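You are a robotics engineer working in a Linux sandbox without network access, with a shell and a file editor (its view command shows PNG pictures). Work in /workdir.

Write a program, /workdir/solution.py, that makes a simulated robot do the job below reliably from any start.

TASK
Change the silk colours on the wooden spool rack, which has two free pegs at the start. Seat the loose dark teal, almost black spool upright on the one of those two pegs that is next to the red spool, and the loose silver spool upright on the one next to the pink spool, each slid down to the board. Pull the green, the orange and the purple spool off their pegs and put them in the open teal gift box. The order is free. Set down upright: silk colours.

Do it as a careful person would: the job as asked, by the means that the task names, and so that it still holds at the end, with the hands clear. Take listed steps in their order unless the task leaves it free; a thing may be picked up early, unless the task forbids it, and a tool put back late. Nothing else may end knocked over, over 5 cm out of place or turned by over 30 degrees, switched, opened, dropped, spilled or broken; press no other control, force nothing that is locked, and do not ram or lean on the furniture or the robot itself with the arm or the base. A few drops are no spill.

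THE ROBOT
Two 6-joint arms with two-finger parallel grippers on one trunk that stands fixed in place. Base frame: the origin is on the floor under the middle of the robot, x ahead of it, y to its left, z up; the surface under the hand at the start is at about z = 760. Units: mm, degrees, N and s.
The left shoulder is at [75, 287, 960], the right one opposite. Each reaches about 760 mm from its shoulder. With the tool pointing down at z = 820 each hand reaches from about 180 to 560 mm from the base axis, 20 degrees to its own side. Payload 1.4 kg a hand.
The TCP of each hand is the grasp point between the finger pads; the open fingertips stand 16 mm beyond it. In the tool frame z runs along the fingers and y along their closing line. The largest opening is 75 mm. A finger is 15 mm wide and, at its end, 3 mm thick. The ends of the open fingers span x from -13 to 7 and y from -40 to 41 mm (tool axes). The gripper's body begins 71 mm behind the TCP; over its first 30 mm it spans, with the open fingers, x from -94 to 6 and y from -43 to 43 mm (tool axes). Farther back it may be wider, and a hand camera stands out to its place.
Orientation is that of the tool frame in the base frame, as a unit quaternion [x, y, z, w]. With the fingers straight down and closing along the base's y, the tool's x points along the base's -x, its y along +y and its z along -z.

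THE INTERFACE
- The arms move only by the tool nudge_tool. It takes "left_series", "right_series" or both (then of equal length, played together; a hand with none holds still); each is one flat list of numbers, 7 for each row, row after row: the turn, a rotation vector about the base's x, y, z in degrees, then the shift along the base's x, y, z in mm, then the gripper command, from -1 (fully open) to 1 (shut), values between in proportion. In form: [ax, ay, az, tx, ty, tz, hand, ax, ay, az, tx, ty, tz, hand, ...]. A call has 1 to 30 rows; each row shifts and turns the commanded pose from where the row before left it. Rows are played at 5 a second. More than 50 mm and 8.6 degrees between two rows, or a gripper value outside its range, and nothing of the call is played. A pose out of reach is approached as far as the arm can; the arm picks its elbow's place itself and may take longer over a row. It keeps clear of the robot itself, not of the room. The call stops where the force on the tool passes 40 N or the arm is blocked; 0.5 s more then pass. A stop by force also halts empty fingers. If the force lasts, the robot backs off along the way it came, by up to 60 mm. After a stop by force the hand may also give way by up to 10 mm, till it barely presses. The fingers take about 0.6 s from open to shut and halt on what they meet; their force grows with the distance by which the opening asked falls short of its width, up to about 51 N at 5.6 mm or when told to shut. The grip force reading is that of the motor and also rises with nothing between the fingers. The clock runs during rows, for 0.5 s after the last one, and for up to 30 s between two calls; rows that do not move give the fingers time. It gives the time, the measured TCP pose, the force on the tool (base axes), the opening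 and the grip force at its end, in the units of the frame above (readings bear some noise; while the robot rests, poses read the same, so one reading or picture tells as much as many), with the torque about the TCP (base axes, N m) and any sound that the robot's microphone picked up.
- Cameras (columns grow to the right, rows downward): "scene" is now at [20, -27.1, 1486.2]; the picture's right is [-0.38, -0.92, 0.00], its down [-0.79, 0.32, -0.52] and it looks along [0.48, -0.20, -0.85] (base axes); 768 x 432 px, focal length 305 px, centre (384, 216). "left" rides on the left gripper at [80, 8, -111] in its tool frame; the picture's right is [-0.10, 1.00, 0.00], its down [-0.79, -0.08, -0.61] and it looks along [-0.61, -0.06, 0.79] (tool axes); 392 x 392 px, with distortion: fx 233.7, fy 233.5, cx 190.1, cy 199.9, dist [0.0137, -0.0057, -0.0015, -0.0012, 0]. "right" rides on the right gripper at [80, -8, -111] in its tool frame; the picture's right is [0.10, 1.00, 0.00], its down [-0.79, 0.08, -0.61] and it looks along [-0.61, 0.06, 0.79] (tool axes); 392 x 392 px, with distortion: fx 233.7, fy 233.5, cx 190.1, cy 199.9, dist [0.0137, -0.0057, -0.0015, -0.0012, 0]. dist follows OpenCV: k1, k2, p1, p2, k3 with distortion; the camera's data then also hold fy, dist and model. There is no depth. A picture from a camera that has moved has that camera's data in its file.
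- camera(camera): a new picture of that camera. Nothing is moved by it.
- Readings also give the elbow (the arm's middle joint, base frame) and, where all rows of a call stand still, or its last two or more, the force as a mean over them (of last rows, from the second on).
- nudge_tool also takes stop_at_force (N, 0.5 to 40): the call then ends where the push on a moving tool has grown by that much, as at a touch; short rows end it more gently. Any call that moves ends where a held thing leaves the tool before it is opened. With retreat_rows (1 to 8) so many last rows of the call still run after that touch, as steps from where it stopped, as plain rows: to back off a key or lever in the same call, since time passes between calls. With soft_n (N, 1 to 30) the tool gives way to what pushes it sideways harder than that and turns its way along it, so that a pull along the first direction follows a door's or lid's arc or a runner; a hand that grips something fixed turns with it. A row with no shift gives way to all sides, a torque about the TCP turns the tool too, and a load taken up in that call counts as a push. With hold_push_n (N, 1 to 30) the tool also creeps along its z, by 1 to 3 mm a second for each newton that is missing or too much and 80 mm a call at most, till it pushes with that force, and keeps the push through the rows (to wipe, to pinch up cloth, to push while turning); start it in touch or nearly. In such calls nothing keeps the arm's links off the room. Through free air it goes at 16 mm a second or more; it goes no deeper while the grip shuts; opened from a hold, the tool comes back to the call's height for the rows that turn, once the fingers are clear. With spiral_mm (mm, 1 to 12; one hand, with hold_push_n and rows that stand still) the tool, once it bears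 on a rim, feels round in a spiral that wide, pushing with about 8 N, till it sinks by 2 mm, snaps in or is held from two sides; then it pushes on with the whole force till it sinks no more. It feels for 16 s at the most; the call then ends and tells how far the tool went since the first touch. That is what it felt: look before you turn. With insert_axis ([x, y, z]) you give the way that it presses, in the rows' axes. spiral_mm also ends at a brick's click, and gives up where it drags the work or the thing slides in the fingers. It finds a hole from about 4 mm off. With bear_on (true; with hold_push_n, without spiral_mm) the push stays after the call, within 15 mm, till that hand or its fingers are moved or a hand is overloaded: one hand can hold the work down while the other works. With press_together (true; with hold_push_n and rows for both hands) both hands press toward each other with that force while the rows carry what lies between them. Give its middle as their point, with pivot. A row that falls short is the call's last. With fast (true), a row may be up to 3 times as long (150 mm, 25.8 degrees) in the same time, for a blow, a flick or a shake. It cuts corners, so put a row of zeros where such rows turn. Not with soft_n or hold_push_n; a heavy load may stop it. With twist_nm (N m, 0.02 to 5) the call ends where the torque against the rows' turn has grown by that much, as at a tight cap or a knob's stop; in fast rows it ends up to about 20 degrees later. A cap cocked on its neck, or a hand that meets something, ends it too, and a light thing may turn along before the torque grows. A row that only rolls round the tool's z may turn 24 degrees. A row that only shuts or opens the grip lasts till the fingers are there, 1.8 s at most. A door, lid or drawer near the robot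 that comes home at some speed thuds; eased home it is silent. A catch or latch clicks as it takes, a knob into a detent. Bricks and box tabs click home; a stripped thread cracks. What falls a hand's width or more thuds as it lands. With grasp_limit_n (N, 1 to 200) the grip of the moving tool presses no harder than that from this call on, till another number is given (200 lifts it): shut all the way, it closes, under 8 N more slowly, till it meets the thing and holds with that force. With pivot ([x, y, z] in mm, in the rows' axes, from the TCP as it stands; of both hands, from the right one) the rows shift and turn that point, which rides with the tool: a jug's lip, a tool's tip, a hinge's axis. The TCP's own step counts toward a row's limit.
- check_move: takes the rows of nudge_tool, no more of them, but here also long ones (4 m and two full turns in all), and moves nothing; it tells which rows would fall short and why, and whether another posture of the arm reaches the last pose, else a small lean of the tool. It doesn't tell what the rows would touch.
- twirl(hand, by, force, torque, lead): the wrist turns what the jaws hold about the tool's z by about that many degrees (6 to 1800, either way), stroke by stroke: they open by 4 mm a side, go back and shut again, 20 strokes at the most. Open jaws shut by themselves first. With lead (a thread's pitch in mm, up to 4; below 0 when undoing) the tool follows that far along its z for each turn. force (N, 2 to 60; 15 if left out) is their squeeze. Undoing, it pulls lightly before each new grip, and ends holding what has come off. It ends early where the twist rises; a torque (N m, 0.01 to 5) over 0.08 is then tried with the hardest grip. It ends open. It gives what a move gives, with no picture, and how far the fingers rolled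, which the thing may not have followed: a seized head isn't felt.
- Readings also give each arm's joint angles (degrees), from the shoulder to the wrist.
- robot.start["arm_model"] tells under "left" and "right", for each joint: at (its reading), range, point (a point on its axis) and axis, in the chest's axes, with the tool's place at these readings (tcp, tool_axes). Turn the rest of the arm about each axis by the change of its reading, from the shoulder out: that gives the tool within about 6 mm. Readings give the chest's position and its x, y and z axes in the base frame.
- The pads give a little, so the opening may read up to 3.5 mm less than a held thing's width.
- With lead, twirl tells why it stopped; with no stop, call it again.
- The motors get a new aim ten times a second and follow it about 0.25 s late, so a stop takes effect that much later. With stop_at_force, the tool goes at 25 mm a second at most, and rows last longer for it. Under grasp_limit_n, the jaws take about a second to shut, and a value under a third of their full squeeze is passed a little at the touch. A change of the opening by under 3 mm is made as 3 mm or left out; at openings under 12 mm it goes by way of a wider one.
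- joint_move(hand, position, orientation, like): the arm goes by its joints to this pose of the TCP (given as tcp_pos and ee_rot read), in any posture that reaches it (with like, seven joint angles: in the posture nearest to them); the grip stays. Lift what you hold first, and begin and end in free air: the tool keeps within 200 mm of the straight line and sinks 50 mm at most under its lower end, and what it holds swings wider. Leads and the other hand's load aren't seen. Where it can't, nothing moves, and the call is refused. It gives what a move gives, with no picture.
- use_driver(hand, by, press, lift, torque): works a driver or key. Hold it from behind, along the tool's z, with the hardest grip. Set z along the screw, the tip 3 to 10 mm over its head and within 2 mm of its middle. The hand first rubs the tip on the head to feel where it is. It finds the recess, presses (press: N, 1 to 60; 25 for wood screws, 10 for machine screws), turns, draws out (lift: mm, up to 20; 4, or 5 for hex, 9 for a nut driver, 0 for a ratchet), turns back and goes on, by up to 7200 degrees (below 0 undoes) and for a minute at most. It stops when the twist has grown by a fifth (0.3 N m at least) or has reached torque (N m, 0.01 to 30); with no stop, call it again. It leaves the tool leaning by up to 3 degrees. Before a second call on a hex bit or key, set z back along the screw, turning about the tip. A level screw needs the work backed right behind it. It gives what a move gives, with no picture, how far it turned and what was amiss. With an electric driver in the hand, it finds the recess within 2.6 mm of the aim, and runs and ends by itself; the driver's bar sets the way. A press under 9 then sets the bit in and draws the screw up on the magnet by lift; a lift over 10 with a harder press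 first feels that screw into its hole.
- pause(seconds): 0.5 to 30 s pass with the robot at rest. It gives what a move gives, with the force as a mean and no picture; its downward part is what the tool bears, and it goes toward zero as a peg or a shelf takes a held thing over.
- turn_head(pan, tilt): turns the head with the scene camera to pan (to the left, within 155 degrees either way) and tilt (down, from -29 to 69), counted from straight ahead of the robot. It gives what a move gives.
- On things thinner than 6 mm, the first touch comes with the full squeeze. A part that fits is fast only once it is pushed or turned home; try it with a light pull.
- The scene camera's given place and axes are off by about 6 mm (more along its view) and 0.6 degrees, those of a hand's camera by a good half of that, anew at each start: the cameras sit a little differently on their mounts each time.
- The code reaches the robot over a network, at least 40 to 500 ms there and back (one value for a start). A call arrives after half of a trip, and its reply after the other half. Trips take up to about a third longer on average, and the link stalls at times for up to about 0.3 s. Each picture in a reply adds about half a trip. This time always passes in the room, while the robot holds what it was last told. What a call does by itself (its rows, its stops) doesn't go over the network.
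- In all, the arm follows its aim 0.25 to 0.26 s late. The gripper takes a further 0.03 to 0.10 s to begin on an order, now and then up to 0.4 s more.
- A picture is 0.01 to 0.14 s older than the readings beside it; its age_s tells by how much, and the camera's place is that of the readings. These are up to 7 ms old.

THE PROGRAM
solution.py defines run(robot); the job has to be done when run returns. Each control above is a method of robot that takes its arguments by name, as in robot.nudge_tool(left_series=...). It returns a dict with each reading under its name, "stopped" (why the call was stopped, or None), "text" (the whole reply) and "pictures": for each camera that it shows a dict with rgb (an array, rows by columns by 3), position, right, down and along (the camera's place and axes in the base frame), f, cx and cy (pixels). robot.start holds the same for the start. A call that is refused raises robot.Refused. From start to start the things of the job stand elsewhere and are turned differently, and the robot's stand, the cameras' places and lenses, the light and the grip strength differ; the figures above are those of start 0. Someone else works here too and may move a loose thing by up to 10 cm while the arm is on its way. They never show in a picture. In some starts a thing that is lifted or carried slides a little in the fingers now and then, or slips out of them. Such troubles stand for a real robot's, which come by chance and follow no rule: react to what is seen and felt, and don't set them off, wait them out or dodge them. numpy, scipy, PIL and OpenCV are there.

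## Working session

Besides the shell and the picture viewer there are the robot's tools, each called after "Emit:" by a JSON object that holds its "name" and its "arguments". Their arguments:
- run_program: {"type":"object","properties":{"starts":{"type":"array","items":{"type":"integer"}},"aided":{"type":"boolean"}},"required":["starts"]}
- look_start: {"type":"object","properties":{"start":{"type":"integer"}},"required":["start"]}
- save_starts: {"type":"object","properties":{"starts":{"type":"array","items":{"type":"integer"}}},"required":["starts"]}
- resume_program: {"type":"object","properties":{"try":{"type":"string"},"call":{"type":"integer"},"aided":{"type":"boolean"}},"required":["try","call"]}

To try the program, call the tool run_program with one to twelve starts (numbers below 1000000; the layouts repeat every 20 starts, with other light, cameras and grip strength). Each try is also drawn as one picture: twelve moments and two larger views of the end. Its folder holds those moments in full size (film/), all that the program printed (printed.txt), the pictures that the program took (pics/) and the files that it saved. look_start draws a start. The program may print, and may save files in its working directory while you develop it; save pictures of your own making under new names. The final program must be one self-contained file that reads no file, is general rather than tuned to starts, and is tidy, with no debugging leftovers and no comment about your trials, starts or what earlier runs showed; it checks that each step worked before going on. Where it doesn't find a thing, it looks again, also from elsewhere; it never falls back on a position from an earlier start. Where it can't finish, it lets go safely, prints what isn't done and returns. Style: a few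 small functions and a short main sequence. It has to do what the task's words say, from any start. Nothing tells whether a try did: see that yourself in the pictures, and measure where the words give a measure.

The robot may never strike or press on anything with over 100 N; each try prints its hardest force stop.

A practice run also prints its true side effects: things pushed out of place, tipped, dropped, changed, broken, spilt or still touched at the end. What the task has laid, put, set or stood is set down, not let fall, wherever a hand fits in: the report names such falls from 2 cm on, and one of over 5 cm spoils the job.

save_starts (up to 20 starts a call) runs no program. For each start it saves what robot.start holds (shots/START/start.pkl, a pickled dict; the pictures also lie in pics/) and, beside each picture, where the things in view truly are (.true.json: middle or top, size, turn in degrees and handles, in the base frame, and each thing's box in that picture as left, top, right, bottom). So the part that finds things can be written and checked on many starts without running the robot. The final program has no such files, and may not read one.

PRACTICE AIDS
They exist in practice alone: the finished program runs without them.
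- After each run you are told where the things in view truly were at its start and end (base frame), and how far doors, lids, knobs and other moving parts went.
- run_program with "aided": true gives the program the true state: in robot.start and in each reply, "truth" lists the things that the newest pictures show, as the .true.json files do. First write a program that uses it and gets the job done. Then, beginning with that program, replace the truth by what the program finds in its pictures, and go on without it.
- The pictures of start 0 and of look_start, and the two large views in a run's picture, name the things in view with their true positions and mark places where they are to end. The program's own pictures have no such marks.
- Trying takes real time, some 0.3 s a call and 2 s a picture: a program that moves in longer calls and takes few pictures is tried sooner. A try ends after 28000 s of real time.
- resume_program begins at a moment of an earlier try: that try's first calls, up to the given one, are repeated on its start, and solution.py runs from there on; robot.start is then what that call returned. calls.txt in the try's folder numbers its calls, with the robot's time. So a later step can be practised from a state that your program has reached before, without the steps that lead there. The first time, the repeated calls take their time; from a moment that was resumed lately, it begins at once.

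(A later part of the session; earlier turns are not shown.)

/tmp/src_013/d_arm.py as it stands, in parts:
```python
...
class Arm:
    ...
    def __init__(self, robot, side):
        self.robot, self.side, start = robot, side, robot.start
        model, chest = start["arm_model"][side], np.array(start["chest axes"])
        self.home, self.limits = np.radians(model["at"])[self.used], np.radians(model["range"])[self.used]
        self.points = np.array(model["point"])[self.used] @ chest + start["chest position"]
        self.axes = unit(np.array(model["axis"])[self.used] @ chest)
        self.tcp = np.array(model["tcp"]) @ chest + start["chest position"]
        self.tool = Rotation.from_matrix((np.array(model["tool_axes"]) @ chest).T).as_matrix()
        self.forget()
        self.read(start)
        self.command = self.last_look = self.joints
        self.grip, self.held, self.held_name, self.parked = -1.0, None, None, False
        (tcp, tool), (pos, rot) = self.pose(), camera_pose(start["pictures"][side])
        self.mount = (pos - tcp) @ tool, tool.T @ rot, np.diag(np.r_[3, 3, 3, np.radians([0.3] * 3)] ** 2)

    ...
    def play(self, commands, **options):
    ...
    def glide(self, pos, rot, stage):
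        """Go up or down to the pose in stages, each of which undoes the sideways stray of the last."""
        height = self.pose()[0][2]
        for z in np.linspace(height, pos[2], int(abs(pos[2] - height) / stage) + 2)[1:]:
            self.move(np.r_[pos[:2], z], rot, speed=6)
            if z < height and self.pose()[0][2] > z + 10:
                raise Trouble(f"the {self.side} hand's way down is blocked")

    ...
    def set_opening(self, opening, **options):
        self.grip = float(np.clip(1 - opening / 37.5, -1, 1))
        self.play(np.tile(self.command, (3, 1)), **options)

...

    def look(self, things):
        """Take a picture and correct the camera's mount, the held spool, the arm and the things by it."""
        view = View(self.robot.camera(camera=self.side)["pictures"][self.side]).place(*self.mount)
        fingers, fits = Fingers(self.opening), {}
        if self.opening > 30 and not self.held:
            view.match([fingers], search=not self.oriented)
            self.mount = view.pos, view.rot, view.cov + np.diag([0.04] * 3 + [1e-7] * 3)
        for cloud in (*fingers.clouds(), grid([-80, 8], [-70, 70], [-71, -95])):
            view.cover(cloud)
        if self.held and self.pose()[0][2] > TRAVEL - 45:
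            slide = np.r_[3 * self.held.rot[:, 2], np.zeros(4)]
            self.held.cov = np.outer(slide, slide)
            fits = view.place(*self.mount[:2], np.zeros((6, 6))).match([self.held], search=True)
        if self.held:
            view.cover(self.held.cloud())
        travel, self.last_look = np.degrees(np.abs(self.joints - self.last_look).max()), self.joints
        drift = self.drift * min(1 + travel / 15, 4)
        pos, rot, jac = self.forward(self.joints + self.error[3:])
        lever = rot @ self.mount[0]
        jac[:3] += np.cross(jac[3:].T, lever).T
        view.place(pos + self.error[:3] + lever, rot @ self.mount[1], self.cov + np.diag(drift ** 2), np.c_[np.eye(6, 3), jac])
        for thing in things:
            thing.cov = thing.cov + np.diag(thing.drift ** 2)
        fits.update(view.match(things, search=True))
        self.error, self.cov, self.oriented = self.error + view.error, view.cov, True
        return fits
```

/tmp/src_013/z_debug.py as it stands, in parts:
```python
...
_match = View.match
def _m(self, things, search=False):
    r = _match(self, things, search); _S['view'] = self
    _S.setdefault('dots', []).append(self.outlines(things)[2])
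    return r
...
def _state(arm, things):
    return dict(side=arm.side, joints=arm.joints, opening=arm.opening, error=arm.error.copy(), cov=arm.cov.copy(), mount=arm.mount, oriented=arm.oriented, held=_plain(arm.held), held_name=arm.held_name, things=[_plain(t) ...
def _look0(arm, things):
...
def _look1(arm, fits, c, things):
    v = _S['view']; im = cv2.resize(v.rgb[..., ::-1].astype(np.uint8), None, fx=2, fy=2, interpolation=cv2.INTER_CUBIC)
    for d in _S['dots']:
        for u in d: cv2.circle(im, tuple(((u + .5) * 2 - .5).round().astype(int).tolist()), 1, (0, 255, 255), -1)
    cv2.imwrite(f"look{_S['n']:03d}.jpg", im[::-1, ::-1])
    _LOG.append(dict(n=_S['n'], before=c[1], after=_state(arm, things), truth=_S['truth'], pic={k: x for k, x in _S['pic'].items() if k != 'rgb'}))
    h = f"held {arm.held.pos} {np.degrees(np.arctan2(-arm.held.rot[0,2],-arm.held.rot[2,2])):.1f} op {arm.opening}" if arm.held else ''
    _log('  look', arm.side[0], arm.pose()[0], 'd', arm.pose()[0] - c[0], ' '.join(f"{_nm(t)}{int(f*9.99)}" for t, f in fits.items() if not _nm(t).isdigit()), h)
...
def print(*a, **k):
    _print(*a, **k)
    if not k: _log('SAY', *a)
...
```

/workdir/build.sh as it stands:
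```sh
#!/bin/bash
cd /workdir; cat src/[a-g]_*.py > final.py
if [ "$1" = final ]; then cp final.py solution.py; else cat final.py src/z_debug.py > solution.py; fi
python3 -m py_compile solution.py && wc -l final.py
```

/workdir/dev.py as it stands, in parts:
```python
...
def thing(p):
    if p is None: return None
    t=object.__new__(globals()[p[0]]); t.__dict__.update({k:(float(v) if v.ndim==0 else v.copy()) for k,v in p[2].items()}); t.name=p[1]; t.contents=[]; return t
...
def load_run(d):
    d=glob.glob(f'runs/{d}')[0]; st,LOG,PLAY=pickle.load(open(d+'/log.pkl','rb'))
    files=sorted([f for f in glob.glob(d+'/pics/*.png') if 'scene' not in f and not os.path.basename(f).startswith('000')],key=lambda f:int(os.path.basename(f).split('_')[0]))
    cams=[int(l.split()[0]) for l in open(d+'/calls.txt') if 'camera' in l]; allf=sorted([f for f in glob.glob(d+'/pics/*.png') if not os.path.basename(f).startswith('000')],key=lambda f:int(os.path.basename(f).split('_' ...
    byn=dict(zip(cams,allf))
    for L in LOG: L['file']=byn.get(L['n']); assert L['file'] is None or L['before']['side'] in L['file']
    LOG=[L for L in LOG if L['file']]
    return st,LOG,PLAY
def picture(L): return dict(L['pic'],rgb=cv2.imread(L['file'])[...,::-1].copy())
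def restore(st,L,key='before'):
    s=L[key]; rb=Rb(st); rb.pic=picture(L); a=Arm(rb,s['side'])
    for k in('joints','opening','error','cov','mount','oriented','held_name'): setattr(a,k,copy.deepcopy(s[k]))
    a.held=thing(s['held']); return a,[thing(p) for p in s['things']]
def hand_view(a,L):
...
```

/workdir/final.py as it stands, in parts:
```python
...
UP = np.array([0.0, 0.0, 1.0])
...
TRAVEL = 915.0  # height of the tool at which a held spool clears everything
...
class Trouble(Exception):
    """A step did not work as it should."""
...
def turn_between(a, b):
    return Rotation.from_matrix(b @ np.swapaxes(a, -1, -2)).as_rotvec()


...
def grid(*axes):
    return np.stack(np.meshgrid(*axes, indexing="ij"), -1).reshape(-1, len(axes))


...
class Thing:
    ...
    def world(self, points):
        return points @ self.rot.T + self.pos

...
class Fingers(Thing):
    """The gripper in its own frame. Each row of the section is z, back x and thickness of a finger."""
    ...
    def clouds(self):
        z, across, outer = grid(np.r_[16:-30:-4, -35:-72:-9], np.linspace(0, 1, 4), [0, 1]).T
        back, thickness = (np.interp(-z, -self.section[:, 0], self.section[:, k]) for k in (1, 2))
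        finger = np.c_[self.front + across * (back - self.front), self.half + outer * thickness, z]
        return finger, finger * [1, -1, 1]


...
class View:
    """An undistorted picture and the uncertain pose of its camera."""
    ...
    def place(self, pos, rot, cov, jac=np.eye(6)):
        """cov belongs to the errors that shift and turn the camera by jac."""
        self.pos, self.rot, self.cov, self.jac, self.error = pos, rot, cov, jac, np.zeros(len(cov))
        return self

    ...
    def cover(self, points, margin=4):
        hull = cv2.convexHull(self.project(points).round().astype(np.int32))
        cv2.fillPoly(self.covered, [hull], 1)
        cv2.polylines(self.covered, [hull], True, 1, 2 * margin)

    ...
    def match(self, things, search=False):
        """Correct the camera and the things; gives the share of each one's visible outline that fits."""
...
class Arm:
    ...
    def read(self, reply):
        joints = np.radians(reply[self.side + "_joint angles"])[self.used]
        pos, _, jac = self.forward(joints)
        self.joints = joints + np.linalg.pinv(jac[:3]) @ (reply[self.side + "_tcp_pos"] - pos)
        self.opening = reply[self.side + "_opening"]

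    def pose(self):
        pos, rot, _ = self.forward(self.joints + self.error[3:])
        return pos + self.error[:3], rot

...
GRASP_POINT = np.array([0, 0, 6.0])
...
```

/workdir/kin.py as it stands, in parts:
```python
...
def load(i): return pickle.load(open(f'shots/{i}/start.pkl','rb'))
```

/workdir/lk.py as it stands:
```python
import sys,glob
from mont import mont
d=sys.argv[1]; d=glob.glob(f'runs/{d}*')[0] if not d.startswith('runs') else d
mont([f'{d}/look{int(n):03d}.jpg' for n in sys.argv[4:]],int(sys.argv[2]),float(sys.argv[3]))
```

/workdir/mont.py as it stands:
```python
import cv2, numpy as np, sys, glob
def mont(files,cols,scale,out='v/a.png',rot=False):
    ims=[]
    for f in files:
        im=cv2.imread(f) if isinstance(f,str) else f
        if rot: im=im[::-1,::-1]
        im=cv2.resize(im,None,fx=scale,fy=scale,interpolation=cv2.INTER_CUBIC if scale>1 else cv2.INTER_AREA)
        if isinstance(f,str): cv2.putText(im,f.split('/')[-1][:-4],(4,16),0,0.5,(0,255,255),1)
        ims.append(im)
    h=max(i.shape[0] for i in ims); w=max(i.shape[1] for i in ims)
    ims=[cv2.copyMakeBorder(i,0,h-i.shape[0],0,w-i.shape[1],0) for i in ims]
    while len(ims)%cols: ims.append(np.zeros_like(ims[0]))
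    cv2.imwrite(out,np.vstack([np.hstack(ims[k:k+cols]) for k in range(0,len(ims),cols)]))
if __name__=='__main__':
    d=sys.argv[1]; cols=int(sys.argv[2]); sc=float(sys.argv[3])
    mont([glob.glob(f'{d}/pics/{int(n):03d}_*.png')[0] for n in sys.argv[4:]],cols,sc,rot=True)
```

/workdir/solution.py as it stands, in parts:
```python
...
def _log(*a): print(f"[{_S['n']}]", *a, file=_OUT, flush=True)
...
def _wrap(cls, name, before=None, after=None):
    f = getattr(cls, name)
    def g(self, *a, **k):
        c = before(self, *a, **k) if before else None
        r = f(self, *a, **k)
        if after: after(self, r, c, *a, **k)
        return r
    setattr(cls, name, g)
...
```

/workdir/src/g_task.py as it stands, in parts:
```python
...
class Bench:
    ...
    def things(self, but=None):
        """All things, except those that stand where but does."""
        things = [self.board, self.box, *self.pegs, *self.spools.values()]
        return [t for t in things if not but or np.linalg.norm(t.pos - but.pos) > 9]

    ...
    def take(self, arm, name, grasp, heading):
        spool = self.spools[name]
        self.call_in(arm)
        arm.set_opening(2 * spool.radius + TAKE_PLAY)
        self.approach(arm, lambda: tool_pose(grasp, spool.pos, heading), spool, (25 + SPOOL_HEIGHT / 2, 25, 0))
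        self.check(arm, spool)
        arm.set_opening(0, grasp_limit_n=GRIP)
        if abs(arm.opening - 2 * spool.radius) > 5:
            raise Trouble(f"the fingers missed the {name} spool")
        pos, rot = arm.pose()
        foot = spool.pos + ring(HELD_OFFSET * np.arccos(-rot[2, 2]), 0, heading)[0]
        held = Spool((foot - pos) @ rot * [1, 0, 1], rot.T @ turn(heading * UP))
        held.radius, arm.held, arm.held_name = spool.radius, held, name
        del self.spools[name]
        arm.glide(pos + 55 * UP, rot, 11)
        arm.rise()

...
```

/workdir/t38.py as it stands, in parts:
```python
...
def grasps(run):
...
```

Emit:
{"name": "run_program", "arguments": {"starts": [85,86], "aided": true}}

```text
start 85: the program ran to its end; ended at 1437 s after 585 calls; force stops 0; side effects: none; picture: runs/017_start85/film.png
truly, at the start (base frame, mm): spare silk spool middle [471.0, -23.0, 788.0], turned 54.0 degrees; second front peg top [494.0, -84.0, 774.0], turned -135.0 degrees; spare silk spool middle [374.0, -88.0, 788.0], turned -66.0 degrees; fourth front peg top [426.0, -152.0, 774.0], turned -135.0 degrees; silk thread spool middle [505.0, -162.0, 802.0], turned -119.0 degrees; gift box middle [562.0, 115.0, 796.0], turned 132.0 degrees; silk thread spool middle [573.0, -94.0, 802.0], turned 147.0 degrees; silk thread spool middle [535.0, -129.0, 802.0], turned -166.0 degrees; silk thread spool middle [358.0, -218.0, 802.0], turned 100.0 degrees; silk thread spool middle [392.0, -189.0, 802.0], turned 53.0 degrees; silk thread spool middle [402.0, -264.0, 802.0], turned 22.0 degrees; silk thread spool middle [435.0, -231.0, 802.0], turned -25.0 degrees; silk thread spool middle [462.0, -118.0, 802.0], turned -41.0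 degrees; silk thread spool middle [470.0, -194.0, 802.0], turned -72.0 degrees; glue cap middle [437.0, -297.0, 779.0], turned 49.0 degrees; spool rack middle [465.0, -157.0, 791.0], turned -135.0 degrees
truly, at the end (base frame, mm): spare silk spool middle [295.0, -167.0, 774.0], turned 111.0 degrees; second front peg top [506.0, -73.0, 774.0], turned -136.0 degrees; spare silk spool middle [436.0, -140.0, 802.0], turned -65.0 degrees; fourth front peg top [437.0, -140.0, 774.0], turned -136.0 degrees; silk thread spool middle [560.0, 87.0, 791.0], turned -158.0 degrees; gift box middle [563.0, 115.0, 796.0], turned 132.0 degrees; silk thread spool middle [602.0, 117.0, 791.0], turned -165.0 degrees; silk thread spool middle [401.0, 5.0, 775.0], turned -169.0 degrees; round stone middle [277.0, -531.0, 765.0], turned -10.0 degrees; oval stone middle [221.0, -564.0, 765.0], turned -128.0 degrees; oval stone middle [241.0, -565.0, 765.0], turned -56.0 degrees; round stone middle [264.0, -559.0, 765.0], turned 12.0 degrees; stone tray middle [255.0, -573.0, 767.0], turned -135.0 degrees; oval stone middle [247.0, -582.0, 765.0], turned -125.0 degrees; oval stone middle [301.0, -556.0, 765.0], turned -102.0 degrees; round stone middle [261.0, -583.0, 765.0], turned 25.0 degrees
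Starting afresh, since slipped
Starting afresh, since the right hand's way down is blocked
Starting afresh, since the right hand's way down is blocked
Starting afresh, since the right hand's way down is blocked
Starting afresh, since the spool is not where it should be
Starting afresh, since slipped
Starting afresh, since slipped
Starting afresh, since the orange spool is not to be seen
Starting afresh, since the orange spool is not to be seen
Starting afresh, since the orange spool is not to be seen
Starting afresh, since the teal spool is not to be seen
Starting afresh, since the teal spool is not to be seen
Starting afresh, since the teal spool is not to be seen
Starting afresh, since the teal spool is not to be seen
Starting afresh, since the orange spool is not to be seen
Starting afresh, since the orange spool is not to be seen
Starting afresh, since the orange spool is not to be seen
Starting afresh, since the orange spool is not to be seen
Starting afresh, since the teal spool is not to be seen
Starting afresh, since the teal spool is not to be seen
Starting afresh, since the teal spool is not to be seen
Starting afresh, since the teal spool is not to be seen
Starting afresh, since the orange spool is not to be seen
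Starting afresh, since the orange spool is not to be seen
Starting afresh, since the orange spool is not to be seen
Starting afresh, since the orange spool is not to be seen
Not done: standing the teal spool in its place, standing the orange spool in its place

start 86: the program ran to its end; ended at 1130 s after 542 calls; force stops 0; side effects: none; picture: runs/017_start86/film.png
truly, at the start (base frame, mm): spare silk spool middle [460.0, -16.0, 788.0], turned -168.0 degrees; second front peg top [529.0, -49.0, 774.0], turned -135.0 degrees; spare silk spool middle [373.0, -77.0, 788.0], turned 162.0 degrees; fourth front peg top [461.0, -117.0, 774.0], turned -135.0 degrees; silk thread spool middle [540.0, -127.0, 802.0], turned -119.0 degrees; gift box middle [597.0, 156.0, 796.0], turned 120.0 degrees; silk thread spool middle [609.0, -59.0, 802.0], turned 147.0 degrees; silk thread spool middle [571.0, -93.0, 802.0], turned -166.0 degrees; silk thread spool middle [393.0, -183.0, 802.0], turned 100.0 degrees; silk thread spool middle [427.0, -153.0, 802.0], turned 53.0 degrees; silk thread spool middle [437.0, -228.0, 802.0], turned 22.0 degrees; silk thread spool middle [470.0, -196.0, 802.0], turned -25.0 degrees; silk thread spool middle [506.0, -159.0, 802.0], turned -72.0 degrees; glue cap middle [473.0, -262.0, 779.0], turned 49.0 degrees; silk thread spool middle [498.0, -83.0, 802.0], turned -41.0 degrees; spool rack middle [500.0, -122.0, 791.0], turned -135.0 degrees
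truly, at the end (base frame, mm): spare silk spool middle [341.0, -131.0, 774.0], turned 123.0 degrees; second front peg top [529.0, -49.0, 774.0], turned -135.0 degrees; spare silk spool middle [460.0, -117.0, 802.0], turned 152.0 degrees; fourth front peg top [462.0, -117.0, 774.0], turned -135.0 degrees; silk thread spool middle [626.0, 150.0, 791.0], turned -70.0 degrees; gift box middle [597.0, 155.0, 796.0], turned 120.0 degrees; silk thread spool middle [601.0, 185.0, 791.0], turned -134.0 degrees; silk thread spool middle [598.0, 132.0, 791.0], turned -119.0 degrees; oval stone middle [257.0, -529.0, 765.0], turned -128.0 degrees; oval stone middle [277.0, -530.0, 765.0], turned -56.0 degrees; round stone middle [312.0, -496.0, 765.0], turned -10.0 degrees; round stone middle [307.0, -509.0, 765.0], turned -59.0 degrees; round stone middle [300.0, -524.0, 765.0], turned 12.0 degrees; oval stone middle [282.0, -547.0, 765.0], turned -125.0 degrees; stone tray middle [290.0, -537.0, 767.0], turned -135.0 degrees; round stone middle [296.0, -548.0, 765.0], turned 25.0 degrees
Starting afresh, since slipped
Starting afresh, since the right hand's way down is blocked
Starting afresh, since the right hand's way down is blocked
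Starting afresh, since the right hand's way down is blocked
Starting afresh, since slipped
Starting afresh, since slipped
Starting afresh, since the teal spool is not to be seen
Starting afresh, since the teal spool is not to be seen
Starting afresh, since the teal spool is not to be seen
Starting afresh, since the teal spool is not to be seen
Starting afresh, since the teal spool is not to be seen
Starting afresh, since the teal spool is not to be seen
Starting afresh, since the teal spool is not to be seen
Starting afresh, since the teal spool is not to be seen
Not done: standing the teal spool in its place
```

```bash
cd /workdir && awk -F'[][]' '$2>=20 && $2<=190' runs/017_start86/out.txt | grep -v SURVEY | sed 's/Boa.*held/held/' | cut -c1-130 | head -60
```

```text
[23]   look r [453.7  -8.3 828.1] d [-0.1  0.4 -0.3] Boa9 Box7 Peg9 ora9 gre9 red9 tea9 
[27]   look r [454.1  -8.3 802.5] d [-0.1 -0.2 -1.2] Boa8 Box6 Peg9 gre8 tea9 
[28]   opening 0 -> 26.4 force 20.8 [454.5  -8.5 801.6]
[30] SAY FAULT teal 819.5688184288332
[31]   opening 32.4 -> 32.3 force 0.0 [454.5  -9.  821.1]
[32]   opening 0 -> 26.2 force 21.9 [454.8  -8.5 821.5]
[32] SAY Starting afresh, since slipped
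[38]   look r [ 394.7 -157.6  949. ] d [-2.  -1.6  3. ] HELD5 held [13.3  0.  38.5] 21.3 op 26.2
[38]   room 5.9
[38] PUT Peg [524.6 -40.  774. ] [0. 0. 0.] 29 t 89.5
[40]   look r [524.7 -39.4 912. ] d [ 0.9  1.4 -2.3] HELD3 held [14.8 -0.  42.4] 21.3 op 26.2
[48]   look r [523.7 -39.  890.3] d [-0.1  1.4 -0.6] HELD4 held [14.8 -0.  42.4] 21.3 op 26.2
[54]   look r [524.7 -40.7 875.5] d [0.9 0.  0.1] HELD3 held [14.8 -0.  42.4] 21.3 op 26.2
[64]   look r [523.4 -42.1 841.4] d [ 0.4 -1.2 -1.2] held [14.8 -0.  42.4] 21.3 op 26.2
[70] SAY Starting afresh, since the right hand's way down is blocked
[76]   look r [ 393.4 -159.2  948. ] d [-2.7 -1.   2.8] HELD4 held [14.3 -0.  41.1] 21.3 op 26.2
[76]   room 6.1
[76] PUT Peg [524.6 -40.  774. ] [0. 0. 0.] 29 t 149.2
[78]   look r [525.9 -37.9 914.2] d [ 1.1  1.4 -3. ] HELD3 held [14.8 -0.  42.3] 21.3 op 26.2
[82]   look r [522.7 -38.8 912.4] d [-0.5  1.5 -1.2] HELD3 held [14.8 -0.  42.4] 21.3 op 26.2
[86]   look r [524.3 -40.8 891.3] d [ 0.5 -0.3  0.1] HELD3 held [14.8 -0.  42.3] 21.3 op 26.2
[92]   look r [523.6 -42.1 872.3] d [ 0.4  0.6 -0.3] HELD3 held [14.8 -0.  42.3] 21.3 op 26.2
[100]   look r [525.  -42.2 842.3] d [ 1.2 -2.1  0. ] held [14.8 -0.  42.3] 21.3 op 26.2
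[104] SAY Starting afresh, since the right hand's way down is blocked
[110]   look r [ 394.8 -158.6  950.3] d [-3.  -1.1  3.4] HELD4 held [14.6 -0.  41.7] 21.3 op 26.2
[110]   room 6.1
[110] PUT Peg [524.6 -40.  774. ] [0. 0. 0.] 29 t 203.5
[112]   look r [525.3 -36.7 909.6] d [ 1.   1.9 -3.9] HELD3 held [14.8 -0.  42.3] 21.3 op 26.2
[115]   look r [523.3 -37.5 907.5] d [-0.9  2.6 -1. ] HELD3 held [14.8 -0.  42.3] 21.3 op 26.2
[120]   look r [522.9 -41.8 908.4] d [ 0.4 -0.2  0.4] HELD3 held [14.8 -0.  42.4] 21.3 op 26.2
[124]   look r [523.1 -41.6 887.7] d [ 0.4 -0.7 -0.5] HELD3 held [14.8 -0.  42.3] 21.3 op 26.2
[126]   look r [524.9 -41.5 877. ] d [ 1.1 -1.1  0.8] HELD3 held [14.8 -0.  42.4] 21.3 op 26.2
[132]   look r [523.6 -41.2 840.6] d [0.3 0.3 0. ] held [14.8 -0.  42.4] 21.3 op 26.2
[134] SAY Starting afresh, since the right hand's way down is blocked
[140]   look r [ 394.9 -159.2  948.8] d [-3.  -1.5  2.3] HELD4 held [13.5  0.  38.9] 21.3 op 26.2
[151]   opening 37.4 -> 37.4 force 0.1 [ 302.1 -145.5  789.7]
[153] TAKE right silver 13 37 [365.7 -68.7 760. ] t 279.0
[155]   look r [ 398.7 -156.4  947. ] d [-0.5 -0.2 -0. ] Boa8 Box8 Peg6 pur9 ora8 gre9 pin9 red9 sil9 
[156]   opening 42.5 -> 42.4 force 0.0 [ 398.6 -155.9  947.1]
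[158]   look r [365.5 -69.9 912.1] d [ 0.1  0.  -1. ] Boa9 Box9 Peg7 pur9 ora9 gre8 pin9 sil8 
[165]   look r [364.5 -70.6 858.1] d [-0.8  0.  -1.1] Boa9 Box5 Peg9 pur9 ora9 pin9 sil9 
[169]   look r [365.9 -69.8 829.5] d [0.3 0.1 0.2] Boa8 Box8 Peg9 pur9 ora9 pin9 sil9 
[172]   look r [365.2 -70.4 802.5] d [ 0.6  0.1 -0.5] Boa7 Box5 Peg8 pur9 ora9 pin9 sil9 
[173]   opening 0 -> 26.6 force 21.0 [365.6 -70.5 801. ]
[180]   room 9.7
[180] PUT Peg [ 457.  -108.1  774. ] [0. 0. 0.] 26 t 321.7
[182]   look r [ 455.9 -108.4  914.2] d [0.1 2.7 0.5] HELD8 held [ 7.1 -0.  40.8] 12.8 op 26.6
[185]   look r [ 456.5 -111.1  887.7] d [ 0.6 -1.3 -0.3] HELD7 held [ 7.1 -0.  40.8] 12.8 op 26.6
```

```bash
cd /workdir && python3 lk.py 017_start86 3 0.55 27 38 40 54 64 140
```

```text
(no output)
```

View /workdir/v/a.png

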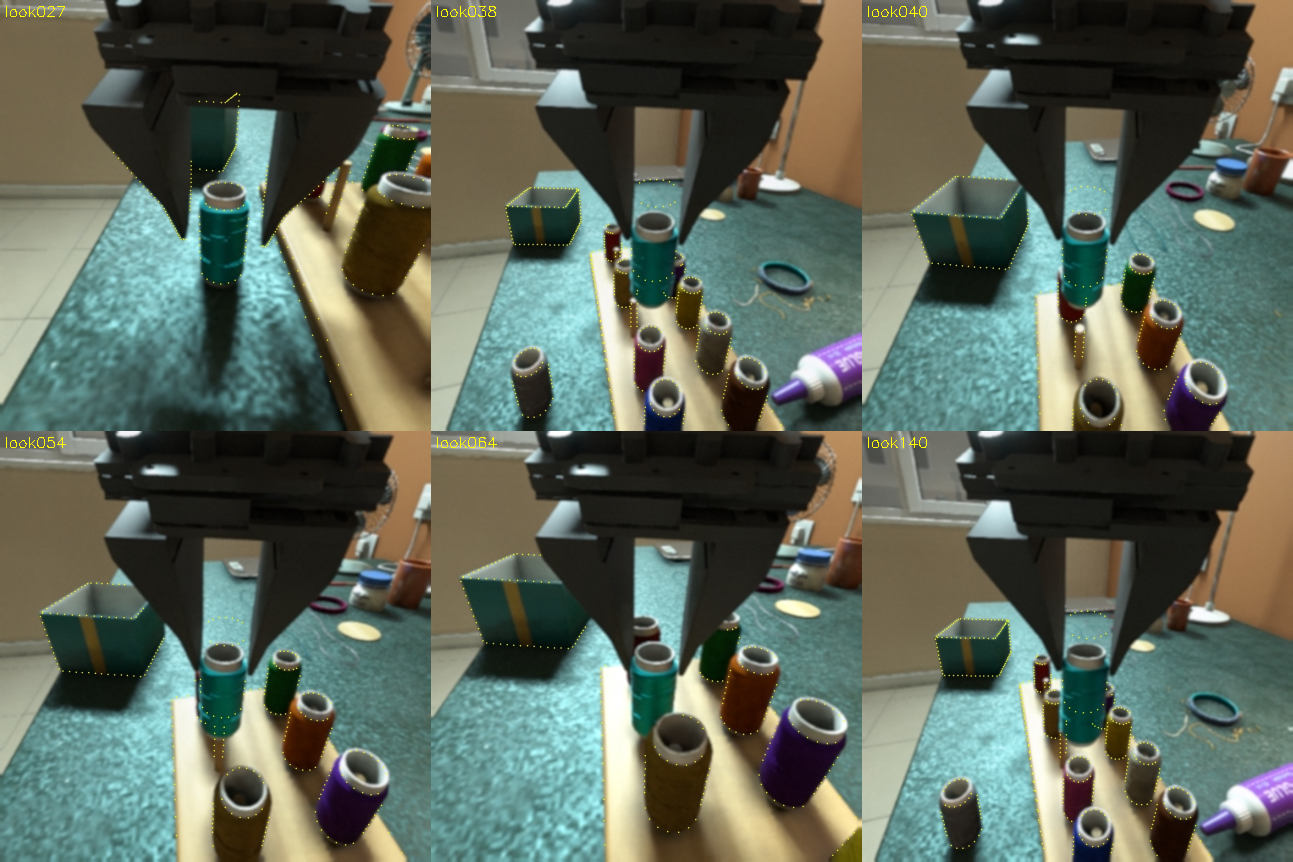

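```bash
cd /workdir && cat > t49.py <<'EOF'
exec(open('dev.py').read())
import sys
F=[]
for d in sorted(sum([glob.glob('runs/'+p) for p in sys.argv[1:]],[])):
    st,LOG,PLAY=pickle.load(open(d+'/log.pkl','rb')); cur=None; out=[]
    for L in LOG:
        h=L['before']['held']
        if not h: cur=None; continue
        H0,H1=thing(h),thing(L['after']['held'])
        if cur is None: cur=dict(p=H0.pos,s=[],name=L['before']['held_name'],op=[]); out.append(cur)
        cur['s'].append((H1.pos-cur['p'])@H1.rot[:,2]); cur['op'].append(L['before']['opening'])
    big=[(c['name'],np.round(c['s'],1).tolist(),c['op'][0],c['op'][-1]) for c in out if np.abs(c['s']).max()>2.5]
    F+=[c['s'][-1] for c in out]
    if big: print(d[5:],big)
print(len(F),np.percentile(F,[1,10,50,90,99]))
EOF
python3 t49.py '011_*' '012_*' '013_*'; cat runs/01[123]_*/out.txt | grep -o "HELD[0-9]" | sort | uniq -c | tr '\n' ' '
```

```text
011_start50 [('purple', [-5.4, -5.4, -5.4, -5.4, -5.4], 24.4, 24.4)]
011_start57 [('green', [-3.6, -3.7, -3.7, -3.7], 26.0, 26.0)]
012_start72 [('silver', [-2.7, -2.8, -2.8, -2.8], 25.5, 25.5)]
012_start75 [('green', [-3.4, -3.3, -3.3, -3.3, -3.3, -3.3], 26.2, 26.2)]
012_start78 [('orange', [3.1, 3.1, 3.1, 3.1, 3.1], 27.1, 27.1)]
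013_start87 [('green', [-3.0, -3.0, -3.0, -3.0], 26.0, 26.0)]
195 [-3.36 -0.59 -0.02  0.49  1.65]
      2 HELD4      15 HELD5      12 HELD6      62 HELD7     143 HELD8     324 HELD9 
```

```bash
cd /workdir && cat > t50.py <<'EOF'
exec(open('dev.py').read())
import sys
for pat in sys.argv[1:]:
  R=[]
  for d in sorted(glob.glob('runs/'+pat)):
    st,LOG,PLAY=load_run(d[5:])
    for L in LOG:
        if not L['before']['held']: continue
        a,W=restore(st,L)
        if a.pose()[0][2]<TRAVEL-45: continue
        view=View(picture(L)).place(*a.mount)
        for cloud in (*Fingers(a.opening).clouds(), grid([-80, 8], [-70, 70], [-71, -95])): view.cover(cloud)
        row=[]
        for s in(3,6,9):
            H=thing(L['before']['held']); p=H.pos; sl=np.r_[s*H.rot[:,2],0,0,0,0]; H.cov=np.outer(sl,sl)
            f=view.place(*a.mount[:2],np.zeros((6,6))).match([H],search=True).get(H,0); row+=[(H.pos-p)@H.rot[:,2],f]
        R.append((d[-2:],L['n'],a.held_name,row))
  A=np.array([r[3] for r in R]); print(pat,len(R),'fits',A[:,1::2].mean(0))
  for r in [r for r in R if abs(r[3][0]-r[3][2])>1 or abs(r[3][0]-r[3][4])>1][:12]: print('  ',*r[:3],np.round(r[3],1))
EOF
export OMP_NUM_THREADS=1; python3 t50.py '011_*' '017_*' > /tmp/a.txt & python3 t50.py '012_*' '013_*' > /tmp/b.txt; wait; cat /tmp/a.txt /tmp/b.txt
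```

```text
011_* 172 fits [0.91 0.91 0.91]
017_* 52 fits [0.57 0.77 0.77]
   85 40 teal [  2.4   0.4 -20.1   0.9 -20.1   0.9]
   85 42 teal [ -2.8   0.4 -22.5   0.9 -22.5   0.9]
   85 45 teal [ -2.3   0.5 -19.7   0.9 -19.7   1. ]
   85 49 teal [ -0.2   0.4 -17.4   0.9 -17.4   0.9]
   85 62 teal [ -0.6   0.5 -16.2   0.6 -16.4   0.6]
   85 64 teal [  0.1   0.3  -7.6   0.6 -16.2   0.6]
   85 66 teal [  0.1   0.3 -15.9   0.5 -16.    0.5]
   85 68 teal [ -0.1   0.3  -7.8   0.6 -16.1   0.6]
   85 71 teal [ -0.    0.3 -16.    0.6 -16.1   0.6]
   85 77 teal [ -4.3   0.4 -11.6   0.5 -11.6   0.5]
   85 105 teal [ -5.2   0.5  -5.2   0.4 -17.5   0.6]
   85 111 teal [ -1.5   0.5 -12.4   0.5 -12.4   0.5]
012_* 204 fits [0.89 0.89 0.9 ]
013_* 182 fits [0.89 0.89 0.89]
```

```bash
cd /workdir && cat > t51.py <<'EOF'
exec(open('dev.py').read())
import sys
for pat in sys.argv[1:]:
  for d in sorted(glob.glob('runs/'+pat)):
    st,LOG,PLAY=load_run(d[5:])
    for L in LOG:
        if not L['before']['held']: continue
        a,W=restore(st,L,'after'); pos,rot=a.pose()
        if pos[2]<TRAVEL-45: continue
        view=View(picture(L)).place(*a.mount)
        for cloud in (*Fingers(a.opening).clouds(), grid([-80, 8], [-70, 70], [-71, -95])): view.cover(cloud)
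        row=[]
        for s in(0,.2):
            H=thing(L['before']['held']); p,r=H.pos,H.rot; ways=np.array([np.r_[9*H.rot[:,2],0,0,0,0],s*np.r_[np.cross([0,1,0],H.pos-GRASP_POINT),0,1,0,0],s*np.r_[10*H.rot[:,0],0,0,0,0]]); H.cov=ways.T@ways
            f=view.place(*a.mount[:2],np.zeros((6,6))).match([H],search=True).get(H,0); row+=[(H.pos-p)@r[:,2],(H.pos-p)@r[:,0],np.degrees(np.arccos((rot@H.rot)[2,2])),f]
            if f>.62 and not s: break
        else:
            t=[t.get('tilt',0) for t in L['truth'] or [] if 'silk' in t['name'] and t['centre'][2]>820]
            print(d[-2:],L['n'],a.held_name,np.round(row,1),t)
EOF
export OMP_NUM_THREADS=1; python3 t51.py '017_*' '011_*' > /tmp/a.txt & python3 t51.py '012_*' '013_*' > /tmp/b.txt; wait; cat /tmp/a.txt /tmp/b.txt
```

```text
85 62 teal [-16.4  -0.    8.    0.6 -14.6  -9.7   1.2   1. ] [1]
85 64 teal [-16.2  -0.    1.    0.6 -14.3  -9.5   8.2   1. ] [8]
85 66 teal [-16.   -0.    0.2   0.5 -14.3  -9.5   8.9   1. ] [9]
85 68 teal [-16.1  -0.    0.4   0.6 -14.3  -9.5   9.    0.9] [9]
85 71 teal [-16.1  -0.    0.5   0.6 -14.   -9.8   8.1   1. ] [8]
85 77 teal [-11.6  -0.    2.4   0.5 -10.6 -20.7  19.5   1. ] [21]
85 103 teal [  4.7  -0.   10.2   0.4  -7.3 -18.    8.2   0.9] [9]
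85 105 teal [-17.5  -0.    0.5   0.6 -11.7 -17.7  17.8   1. ] [19]
85 111 teal [-12.4  -0.    0.1   0.5  -6.5 -17.7  17.7   1. ] [19]
85 116 teal [-10.8  -0.    0.1   0.6  -4.9 -17.6  17.7   0.9] [19]
85 125 teal [-2.   0.   7.9  0.4 -0.7 -1.4  6.4  0.5] [35]
86 140 teal [-15.8  -0.    7.8   0.6 -14.7  -7.9   0.5   0.8] [1]
42 105 silver [-0.  -0.   0.4  0.5  3.  -2.6  0.8  1. ] [1]
65 101 silver [-0.1 -0.   0.1  0.5  3.1 -3.5  0.2  0.9] [0]
65 103 silver [-0.  -0.   0.2  0.6  3.3 -3.2  0.4  1. ] [1]
72 107 silver [-2.7 -0.   0.2  0.6  0.3 -4.8  0.2  1. ] [0]
72 113 silver [-0.  -0.   0.1  0.5  2.9 -4.6  0.1  1. ] [1]
72 118 silver [-0.1 -0.   0.2  0.5  2.7 -4.1  0.1  1. ] [1]
78 165 purple [ 0.  -0.   0.6  0.6  0.2 -1.9  0.6  0.6] [3]
78 167 purple [-0.  -0.   0.2  0.6  0.2 -1.8  0.5  0.6] [3]
78 171 purple [ 0.  -0.   0.5  0.6  0.3 -1.9  0.9  0.7] [3]
83 201 purple [ 0.1 -0.   0.4  0.6  0.4 -1.6  0.6  0.7] []
83 203 purple [ 0.  -0.   0.3  0.6  0.3 -1.4  0.8  0.7] []
85 95 silver [-1.6 -0.   0.3  0.6  1.2 -3.4  0.5  1. ] []
85 97 silver [ 0.  -0.   0.3  0.5  2.8 -3.3  0.4  0.9] []
85 100 silver [ 0.  -0.   0.1  0.5  3.2 -3.3  0.3  1. ] []
85 102 silver [ 0.1 -0.   0.4  0.5  3.3 -3.5  0.2  1. ] []
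90 485 green [-0.2 -0.   0.3  0.6  0.5 -1.8  0.7  0.9] []
90 488 green [ 0.  -0.   0.   0.6  0.9 -2.   1.2  0.9] []
90 495 green [ 0.  -0.   0.2  0.6  0.9 -2.1  0.8  1. ] []
```

```bash
cd /workdir && cat > t52.py <<'EOF'
import sys; __name__='x'
exec(open('t38.py').read())
def fit(a,L,H0,spread):
    H=copy.deepcopy(H0); view=View(picture(L)).place(*a.mount)
    for cloud in (*Fingers(a.opening).clouds(), grid([-80, 8], [-70, 70], [-71, -95])): view.cover(cloud)
    ways=np.array([np.r_[H.rot[:,2],0,0,0,0],np.r_[H.rot[:,0],0,0,0,0],np.r_[np.cross([0,1,0],H.pos-GRASP_POINT),0,1,0,0]])*np.array(spread)[:,None]; H.cov=ways.T@ways
    return view.place(*a.mount[:2],np.zeros((6,6))).match([H],search=True).get(H,0),H
for d in sorted(glob.glob('runs/'+sys.argv[1])):
    st,G=grasps(d[5:])
    for g in G:
        rows=[]
        for L,e in zip(g['looks'],g['errs']):
            a,W=restore(st,L,'after'); pos,rot=a.pose()
            if pos[2]<870: continue
            H0=thing(g['looks'][0]['before']['held']); row=[]
            for sp in((9,0,0),(9,1,.02),(9,2,.2)):
                f,H=fit(a,L,H0,sp); dd=(H.world(28.5*UP)-a.held.world(28.5*UP))@a.held.rot; row+=[f,e[0]-dd[0],e[2]-dd[2],np.degrees(turn_between(H0.rot,H.rot)[1])]
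            rows.append(row)
        if rows: print(d[5:8],g['run'],g['name'],g['base'],round(g['tilt']),*np.mean(rows,0).round(2),flush=True)
EOF
export OMP_NUM_THREADS=1; python3 t52.py '011_*' > /tmp/a.txt & python3 t52.py '012_*' > /tmp/b.txt; wait; python3 - <<'EOF'
import numpy as np
np.set_printoptions(precision=2,suppress=True,linewidth=200)
R=[l.split() for f in('/tmp/a.txt','/tmp/b.txt') for l in open(f)]
for b in('011','012'):
  for key in('teal','silver','gift'):
    A=np.array([r[5:] for r in R if r[0]==b and (r[2]==key or r[3]==key)],float); print(b,key,len(A),'\n  mean',A.mean(0),'\n  sd  ',A.std(0))
for r in R:
    if float(r[5])<.72 or r[2] in('teal','silver') and max(abs(float(r[k])) for k in(6,10,14))>2.5: print(*r)
EOF
```

```text
011 teal 10 
  mean [ 0.94  0.86 -0.23  0.    0.95  1.08 -0.33 -0.21  0.95  1.51 -0.6  -0.88] 
  sd   [0.04 0.87 0.27 0.   0.03 0.85 0.16 0.52 0.03 0.59 0.4  1.03]
011 silver 10 
  mean [ 0.85  0.34 -0.43  0.    0.92  1.57 -1.46 -0.22  0.94  2.37 -2.16 -0.62] 
  sd   [0.09 0.6  0.32 0.   0.03 0.51 0.48 0.29 0.03 0.6  0.76 0.57]
011 gift 30 
  mean [ 0.92  2.79 -0.8   0.    0.96  2.35 -0.77 -0.37  0.96  2.33 -0.78 -0.82] 
  sd   [0.08 1.13 0.37 0.   0.05 0.84 0.35 0.55 0.05 1.06 0.39 1.55]
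012 teal 12 
  mean [ 0.9  -0.43  0.3   0.    0.96  0.52 -0.12 -0.02  0.96  0.92 -0.34 -0.54] 
  sd   [0.07 1.12 0.54 0.   0.05 1.1  0.45 0.58 0.06 1.05 0.45 1.16]
012 silver 12 
  mean [ 0.84 -0.82  0.31  0.    0.92  0.51 -0.73  0.01  0.93  1.28 -1.45 -0.31] 
  sd   [0.12 1.56 0.79 0.   0.03 1.08 0.61 0.23 0.04 0.93 0.63 0.28]
012 gift 36 
  mean [ 0.91  0.16  0.84  0.    0.95  0.3   0.75 -0.33  0.95  0.46  0.68 -0.91] 
  sd   [0.1  1.38 0.62 0.   0.08 1.27 0.63 0.71 0.08 1.42 0.64 1.41]
011 42 silver spoo 13 0.61 -0.26 -0.52 -0.0 0.96 1.9 -2.5 -0.48 0.93 2.73 -3.23 -0.77
011 43 teal spoo 41 0.96 2.08 -0.35 -0.0 0.98 2.96 -0.62 -0.9 0.92 2.75 -0.48 -0.58
011 43 silver spoo 21 0.88 -0.04 -0.25 0.0 0.88 1.85 -2.09 -0.71 0.88 3.49 -3.6 -1.99
011 44 silver spoo 17 0.9 1.04 -0.45 -0.0 0.96 2.11 -1.33 -0.19 0.98 2.51 -1.69 -0.43
011 47 silver spoo 21 0.88 1.43 -1.1 -0.0 0.91 2.0 -1.45 -0.01 0.91 2.92 -2.06 -0.13
011 50 silver spoo 17 0.84 0.65 -0.49 -0.0 0.9 1.88 -1.6 -0.61 0.94 2.65 -2.33 -1.19
012 65 silver spoo 13 0.64 -1.88 0.69 -0.0 0.88 0.43 -1.26 0.27 0.97 1.3 -2.12 -0.11
012 72 silver spoo 21 0.54 -4.76 2.53 -0.0 0.89 -1.45 0.54 0.44 1.0 -0.23 -0.4 -0.03
012 75 teal spoo 25 1.0 1.33 -0.26 -0.0 1.0 2.32 -0.82 -0.25 1.0 2.77 -1.11 -0.61
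012 76 silver spoo 13 0.87 0.9 -0.44 -0.0 0.94 2.17 -1.73 -0.32 0.95 2.78 -2.41 -0.74
012 78 teal spoo 41 0.83 0.52 0.32 -0.0 0.9 2.29 -0.15 -1.01 0.9 2.67 -0.27 -1.5
012 78 purple gift 49 0.59 0.61 0.34 -0.0 0.63 1.98 0.16 0.36 0.64 2.3 0.1 0.38
```

```bash
cd /workdir && python3 - <<'EOF'
def sub(p,*pairs):
    s=open(p).read()
    for a,b in pairs:
        assert s.count(a)==1,(p,a,s.count(a)); s=s.replace(a,b)
    open(p,'w').write(s)
sub('src/d_arm.py',("""            slide = np.r_[3 * self.held.rot[:, 2], np.zeros(4)]
            self.held.cov = np.outer(slide, slide)
            fits = view.place(*self.mount[:2], np.zeros((6, 6))).match([self.held], search=True)
""","""            self.follow_held(view.place(*self.mount[:2], np.zeros((6, 6))))
"""),
("fingers, fits = Fingers(self.opening), {}","fingers = Fingers(self.opening)"),
("fits.update(view.match(things, search=True))","fits = view.match(things, search=True)"),
("""    def look(self, things):""","""    def follow_held(self, view):
        \"\"\"Find how the held spool has slid since it was gripped and, if that fits badly, how it has swung.\"\"\"
        pos, rot = self.as_gripped
        ways = np.zeros((3, 7))
        ways[:, :3], ways[2, 4] = (rot[:, 2], rot[:, 0], np.cross([0, 1, 0], pos)), 1
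        for spread in ([9, 1, 0.02], [9, 2, 0.2], [0, 0, 0]):
            self.held.pos, self.held.rot, self.held.cov = pos, rot, ways.T * np.square(spread) @ ways
            if view.match([self.held], search=True).get(self.held, 0) > 0.6:
                break

    def look(self, things):"""),
("self.grip, self.held, self.held_name, self.parked = -1.0, None, None, False","self.grip, self.parked = -1.0, False\n        self.held = self.held_name = self.as_gripped = None"),
("""                raise Trouble(f"the {self.side} hand's way down is blocked")""","""                self.play(self.joints[None])
                raise Trouble(f"the {self.side} hand's way down is blocked")"""))
sub('src/g_task.py',("held.radius, arm.held, arm.held_name = spool.radius, held, name","held.radius, arm.held, arm.held_name, arm.as_gripped = spool.radius, held, name, (held.pos, held.rot)"))
sub('src/z_debug.py',("held_name=arm.held_name,","held_name=arm.held_name, as_gripped=arm.as_gripped,"),
("""    h = f"held {arm.held.pos}""","""    h = f"held f{_S.get('hf', 0):.1f} {arm.held.pos}"""),
("""r = _match(self, things, search); _S['view'] = self""","""r = _match(self, things, search); _S['view'] = self
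    if len(things) == 1 and type(things[0]) is Spool: _S['hf'] = r.get(things[0], 0)"""))
sub('dev.py',("a.held=thing(s['held']);","a.held=thing(s['held']); a.as_gripped=s.get('as_gripped') or a.held and (a.held.pos,a.held.rot);"))
EOF
./build.sh; cat > t53.py <<'EOF'
exec(open('dev.py').read())
st,LOG,_=load_run('017_start85'); H0=None
for L in LOG:
    if L['before']['held_name']!='teal' or not L['before']['held']: continue
    a,W=restore(st,L); H0=H0 or a.as_gripped; a.as_gripped=H0
    if a.pose()[0][2]<870: continue
    a.look(W); print(L['n'],(a.held.pos-H0[0])@H0[1],np.degrees(np.arccos((a.pose()[1]@a.held.rot)[2,2])).round(1),[t.get('tilt') for t in L['truth'] if 'silk' in t['name'] and t['centre'][2]>820])
EOF
OMP_NUM_THREADS=1 python3 t53.py
```

```text
1078 final.py
40 [ -1.52  -0.   -19.13] 7.8 [9]
42 [ -1.67  -0.   -18.94] 0.8 [1]
45 [ -1.45  -0.   -19.12] 0.6 [0]
49 [ -2.04   0.   -18.4 ] 0.2 [0]
62 [ -2.88  -0.01 -18.99] 5.2 [1]
64 [ -4.09  -0.02 -18.69] 3.0 [8]
66 [ -3.8   -0.01 -18.71] 3.4 [9]
68 [ -3.73  -0.01 -18.84] 3.8 [9]
71 [ -2.66  -0.01 -19.19] 2.3 [8]
77 [-20.79  -0.09 -13.92] 19.5 [21]
103 [-17.96  -0.08 -14.94] 8.2 [9]
105 [-17.73  -0.08 -15.03] 17.8 [19]
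111 [-17.66  -0.08 -15.07] 17.8 [19]
116 [-17.6   -0.08 -15.05] 17.7 [19]
125 [-0.  0.  0.] 7.9 [35]
```

```bash
cd /workdir && python3 - <<'EOF'
p='src/d_arm.py'; s=open(p).read()
a=s[s.index("    def follow_held"):s.index("    def look(self")]
b='''    def follow_held(self, view):
        """Find how the held spool has slid since it was gripped or, if that fits much better, how it has swung."""
        held, (pos, rot), ways = self.held, self.as_gripped, np.zeros((3, 7))
        ways[:, :3], ways[2, 4] = (rot[:, 2], rot[:, 0], np.cross([0, 1, 0], pos)), 1
        poses = {0.4: (held.pos, held.rot)}
        for spread, handicap in (([9, 1, 0.02], 0), ([9, 2, 0.2], 0.15)):
            held.pos, held.rot, held.cov = pos, rot, ways.T * np.square(spread) @ ways
            fit = view.match([held], search=True).get(held, 0)
            poses[fit - handicap] = held.pos, held.rot
        held.pos, held.rot = poses[max(poses)]

'''
open(p,'w').write(s.replace(a,b))
EOF
./build.sh; OMP_NUM_THREADS=1 python3 t53.py
cat > fault2.py <<'EOF'

# ---- slips
_F=set()
def _slip(arm,r,c,*a,**k):
    if not arm.held or arm.held_name in _F or arm.grip<1: return
    z=arm.pose()[0][2]; n=arm.held_name
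    if n=='teal' and z>815 or n=='purple' and z>850 or n=='silver' and z>822:
        _F.add(n); _log('SAY FAULT',n,z); arm.set_opening(arm.opening+6); arm.set_opening(0)
        if arm.opening<22: raise Trouble('slipped')
_wrap(Arm,'move',None,_slip)
EOF
cat fault2.py >> solution.py
```

```text
1079 final.py
40 [ -1.52  -0.   -19.13] 7.8 [9]
42 [ -1.67  -0.   -18.94] 0.8 [1]
45 [ -1.45  -0.   -19.12] 0.6 [0]
49 [ -2.04   0.   -18.4 ] 0.2 [0]
62 [ -9.76  -0.04 -17.43] 1.2 [1]
64 [ -9.48  -0.04 -17.69] 8.2 [8]
66 [ -9.51  -0.04 -17.65] 8.9 [9]
68 [ -9.52  -0.04 -17.57] 9.0 [9]
71 [ -9.86  -0.04 -17.29] 8.1 [8]
77 [-20.79  -0.09 -13.92] 19.5 [21]
103 [-17.96  -0.08 -14.94] 8.2 [9]
105 [-17.73  -0.08 -15.03] 17.8 [19]
111 [-17.66  -0.08 -15.07] 17.8 [19]
116 [-17.6   -0.08 -15.05] 17.7 [19]
125 [ 0.   -0.   -9.97] 7.9 [35]
```

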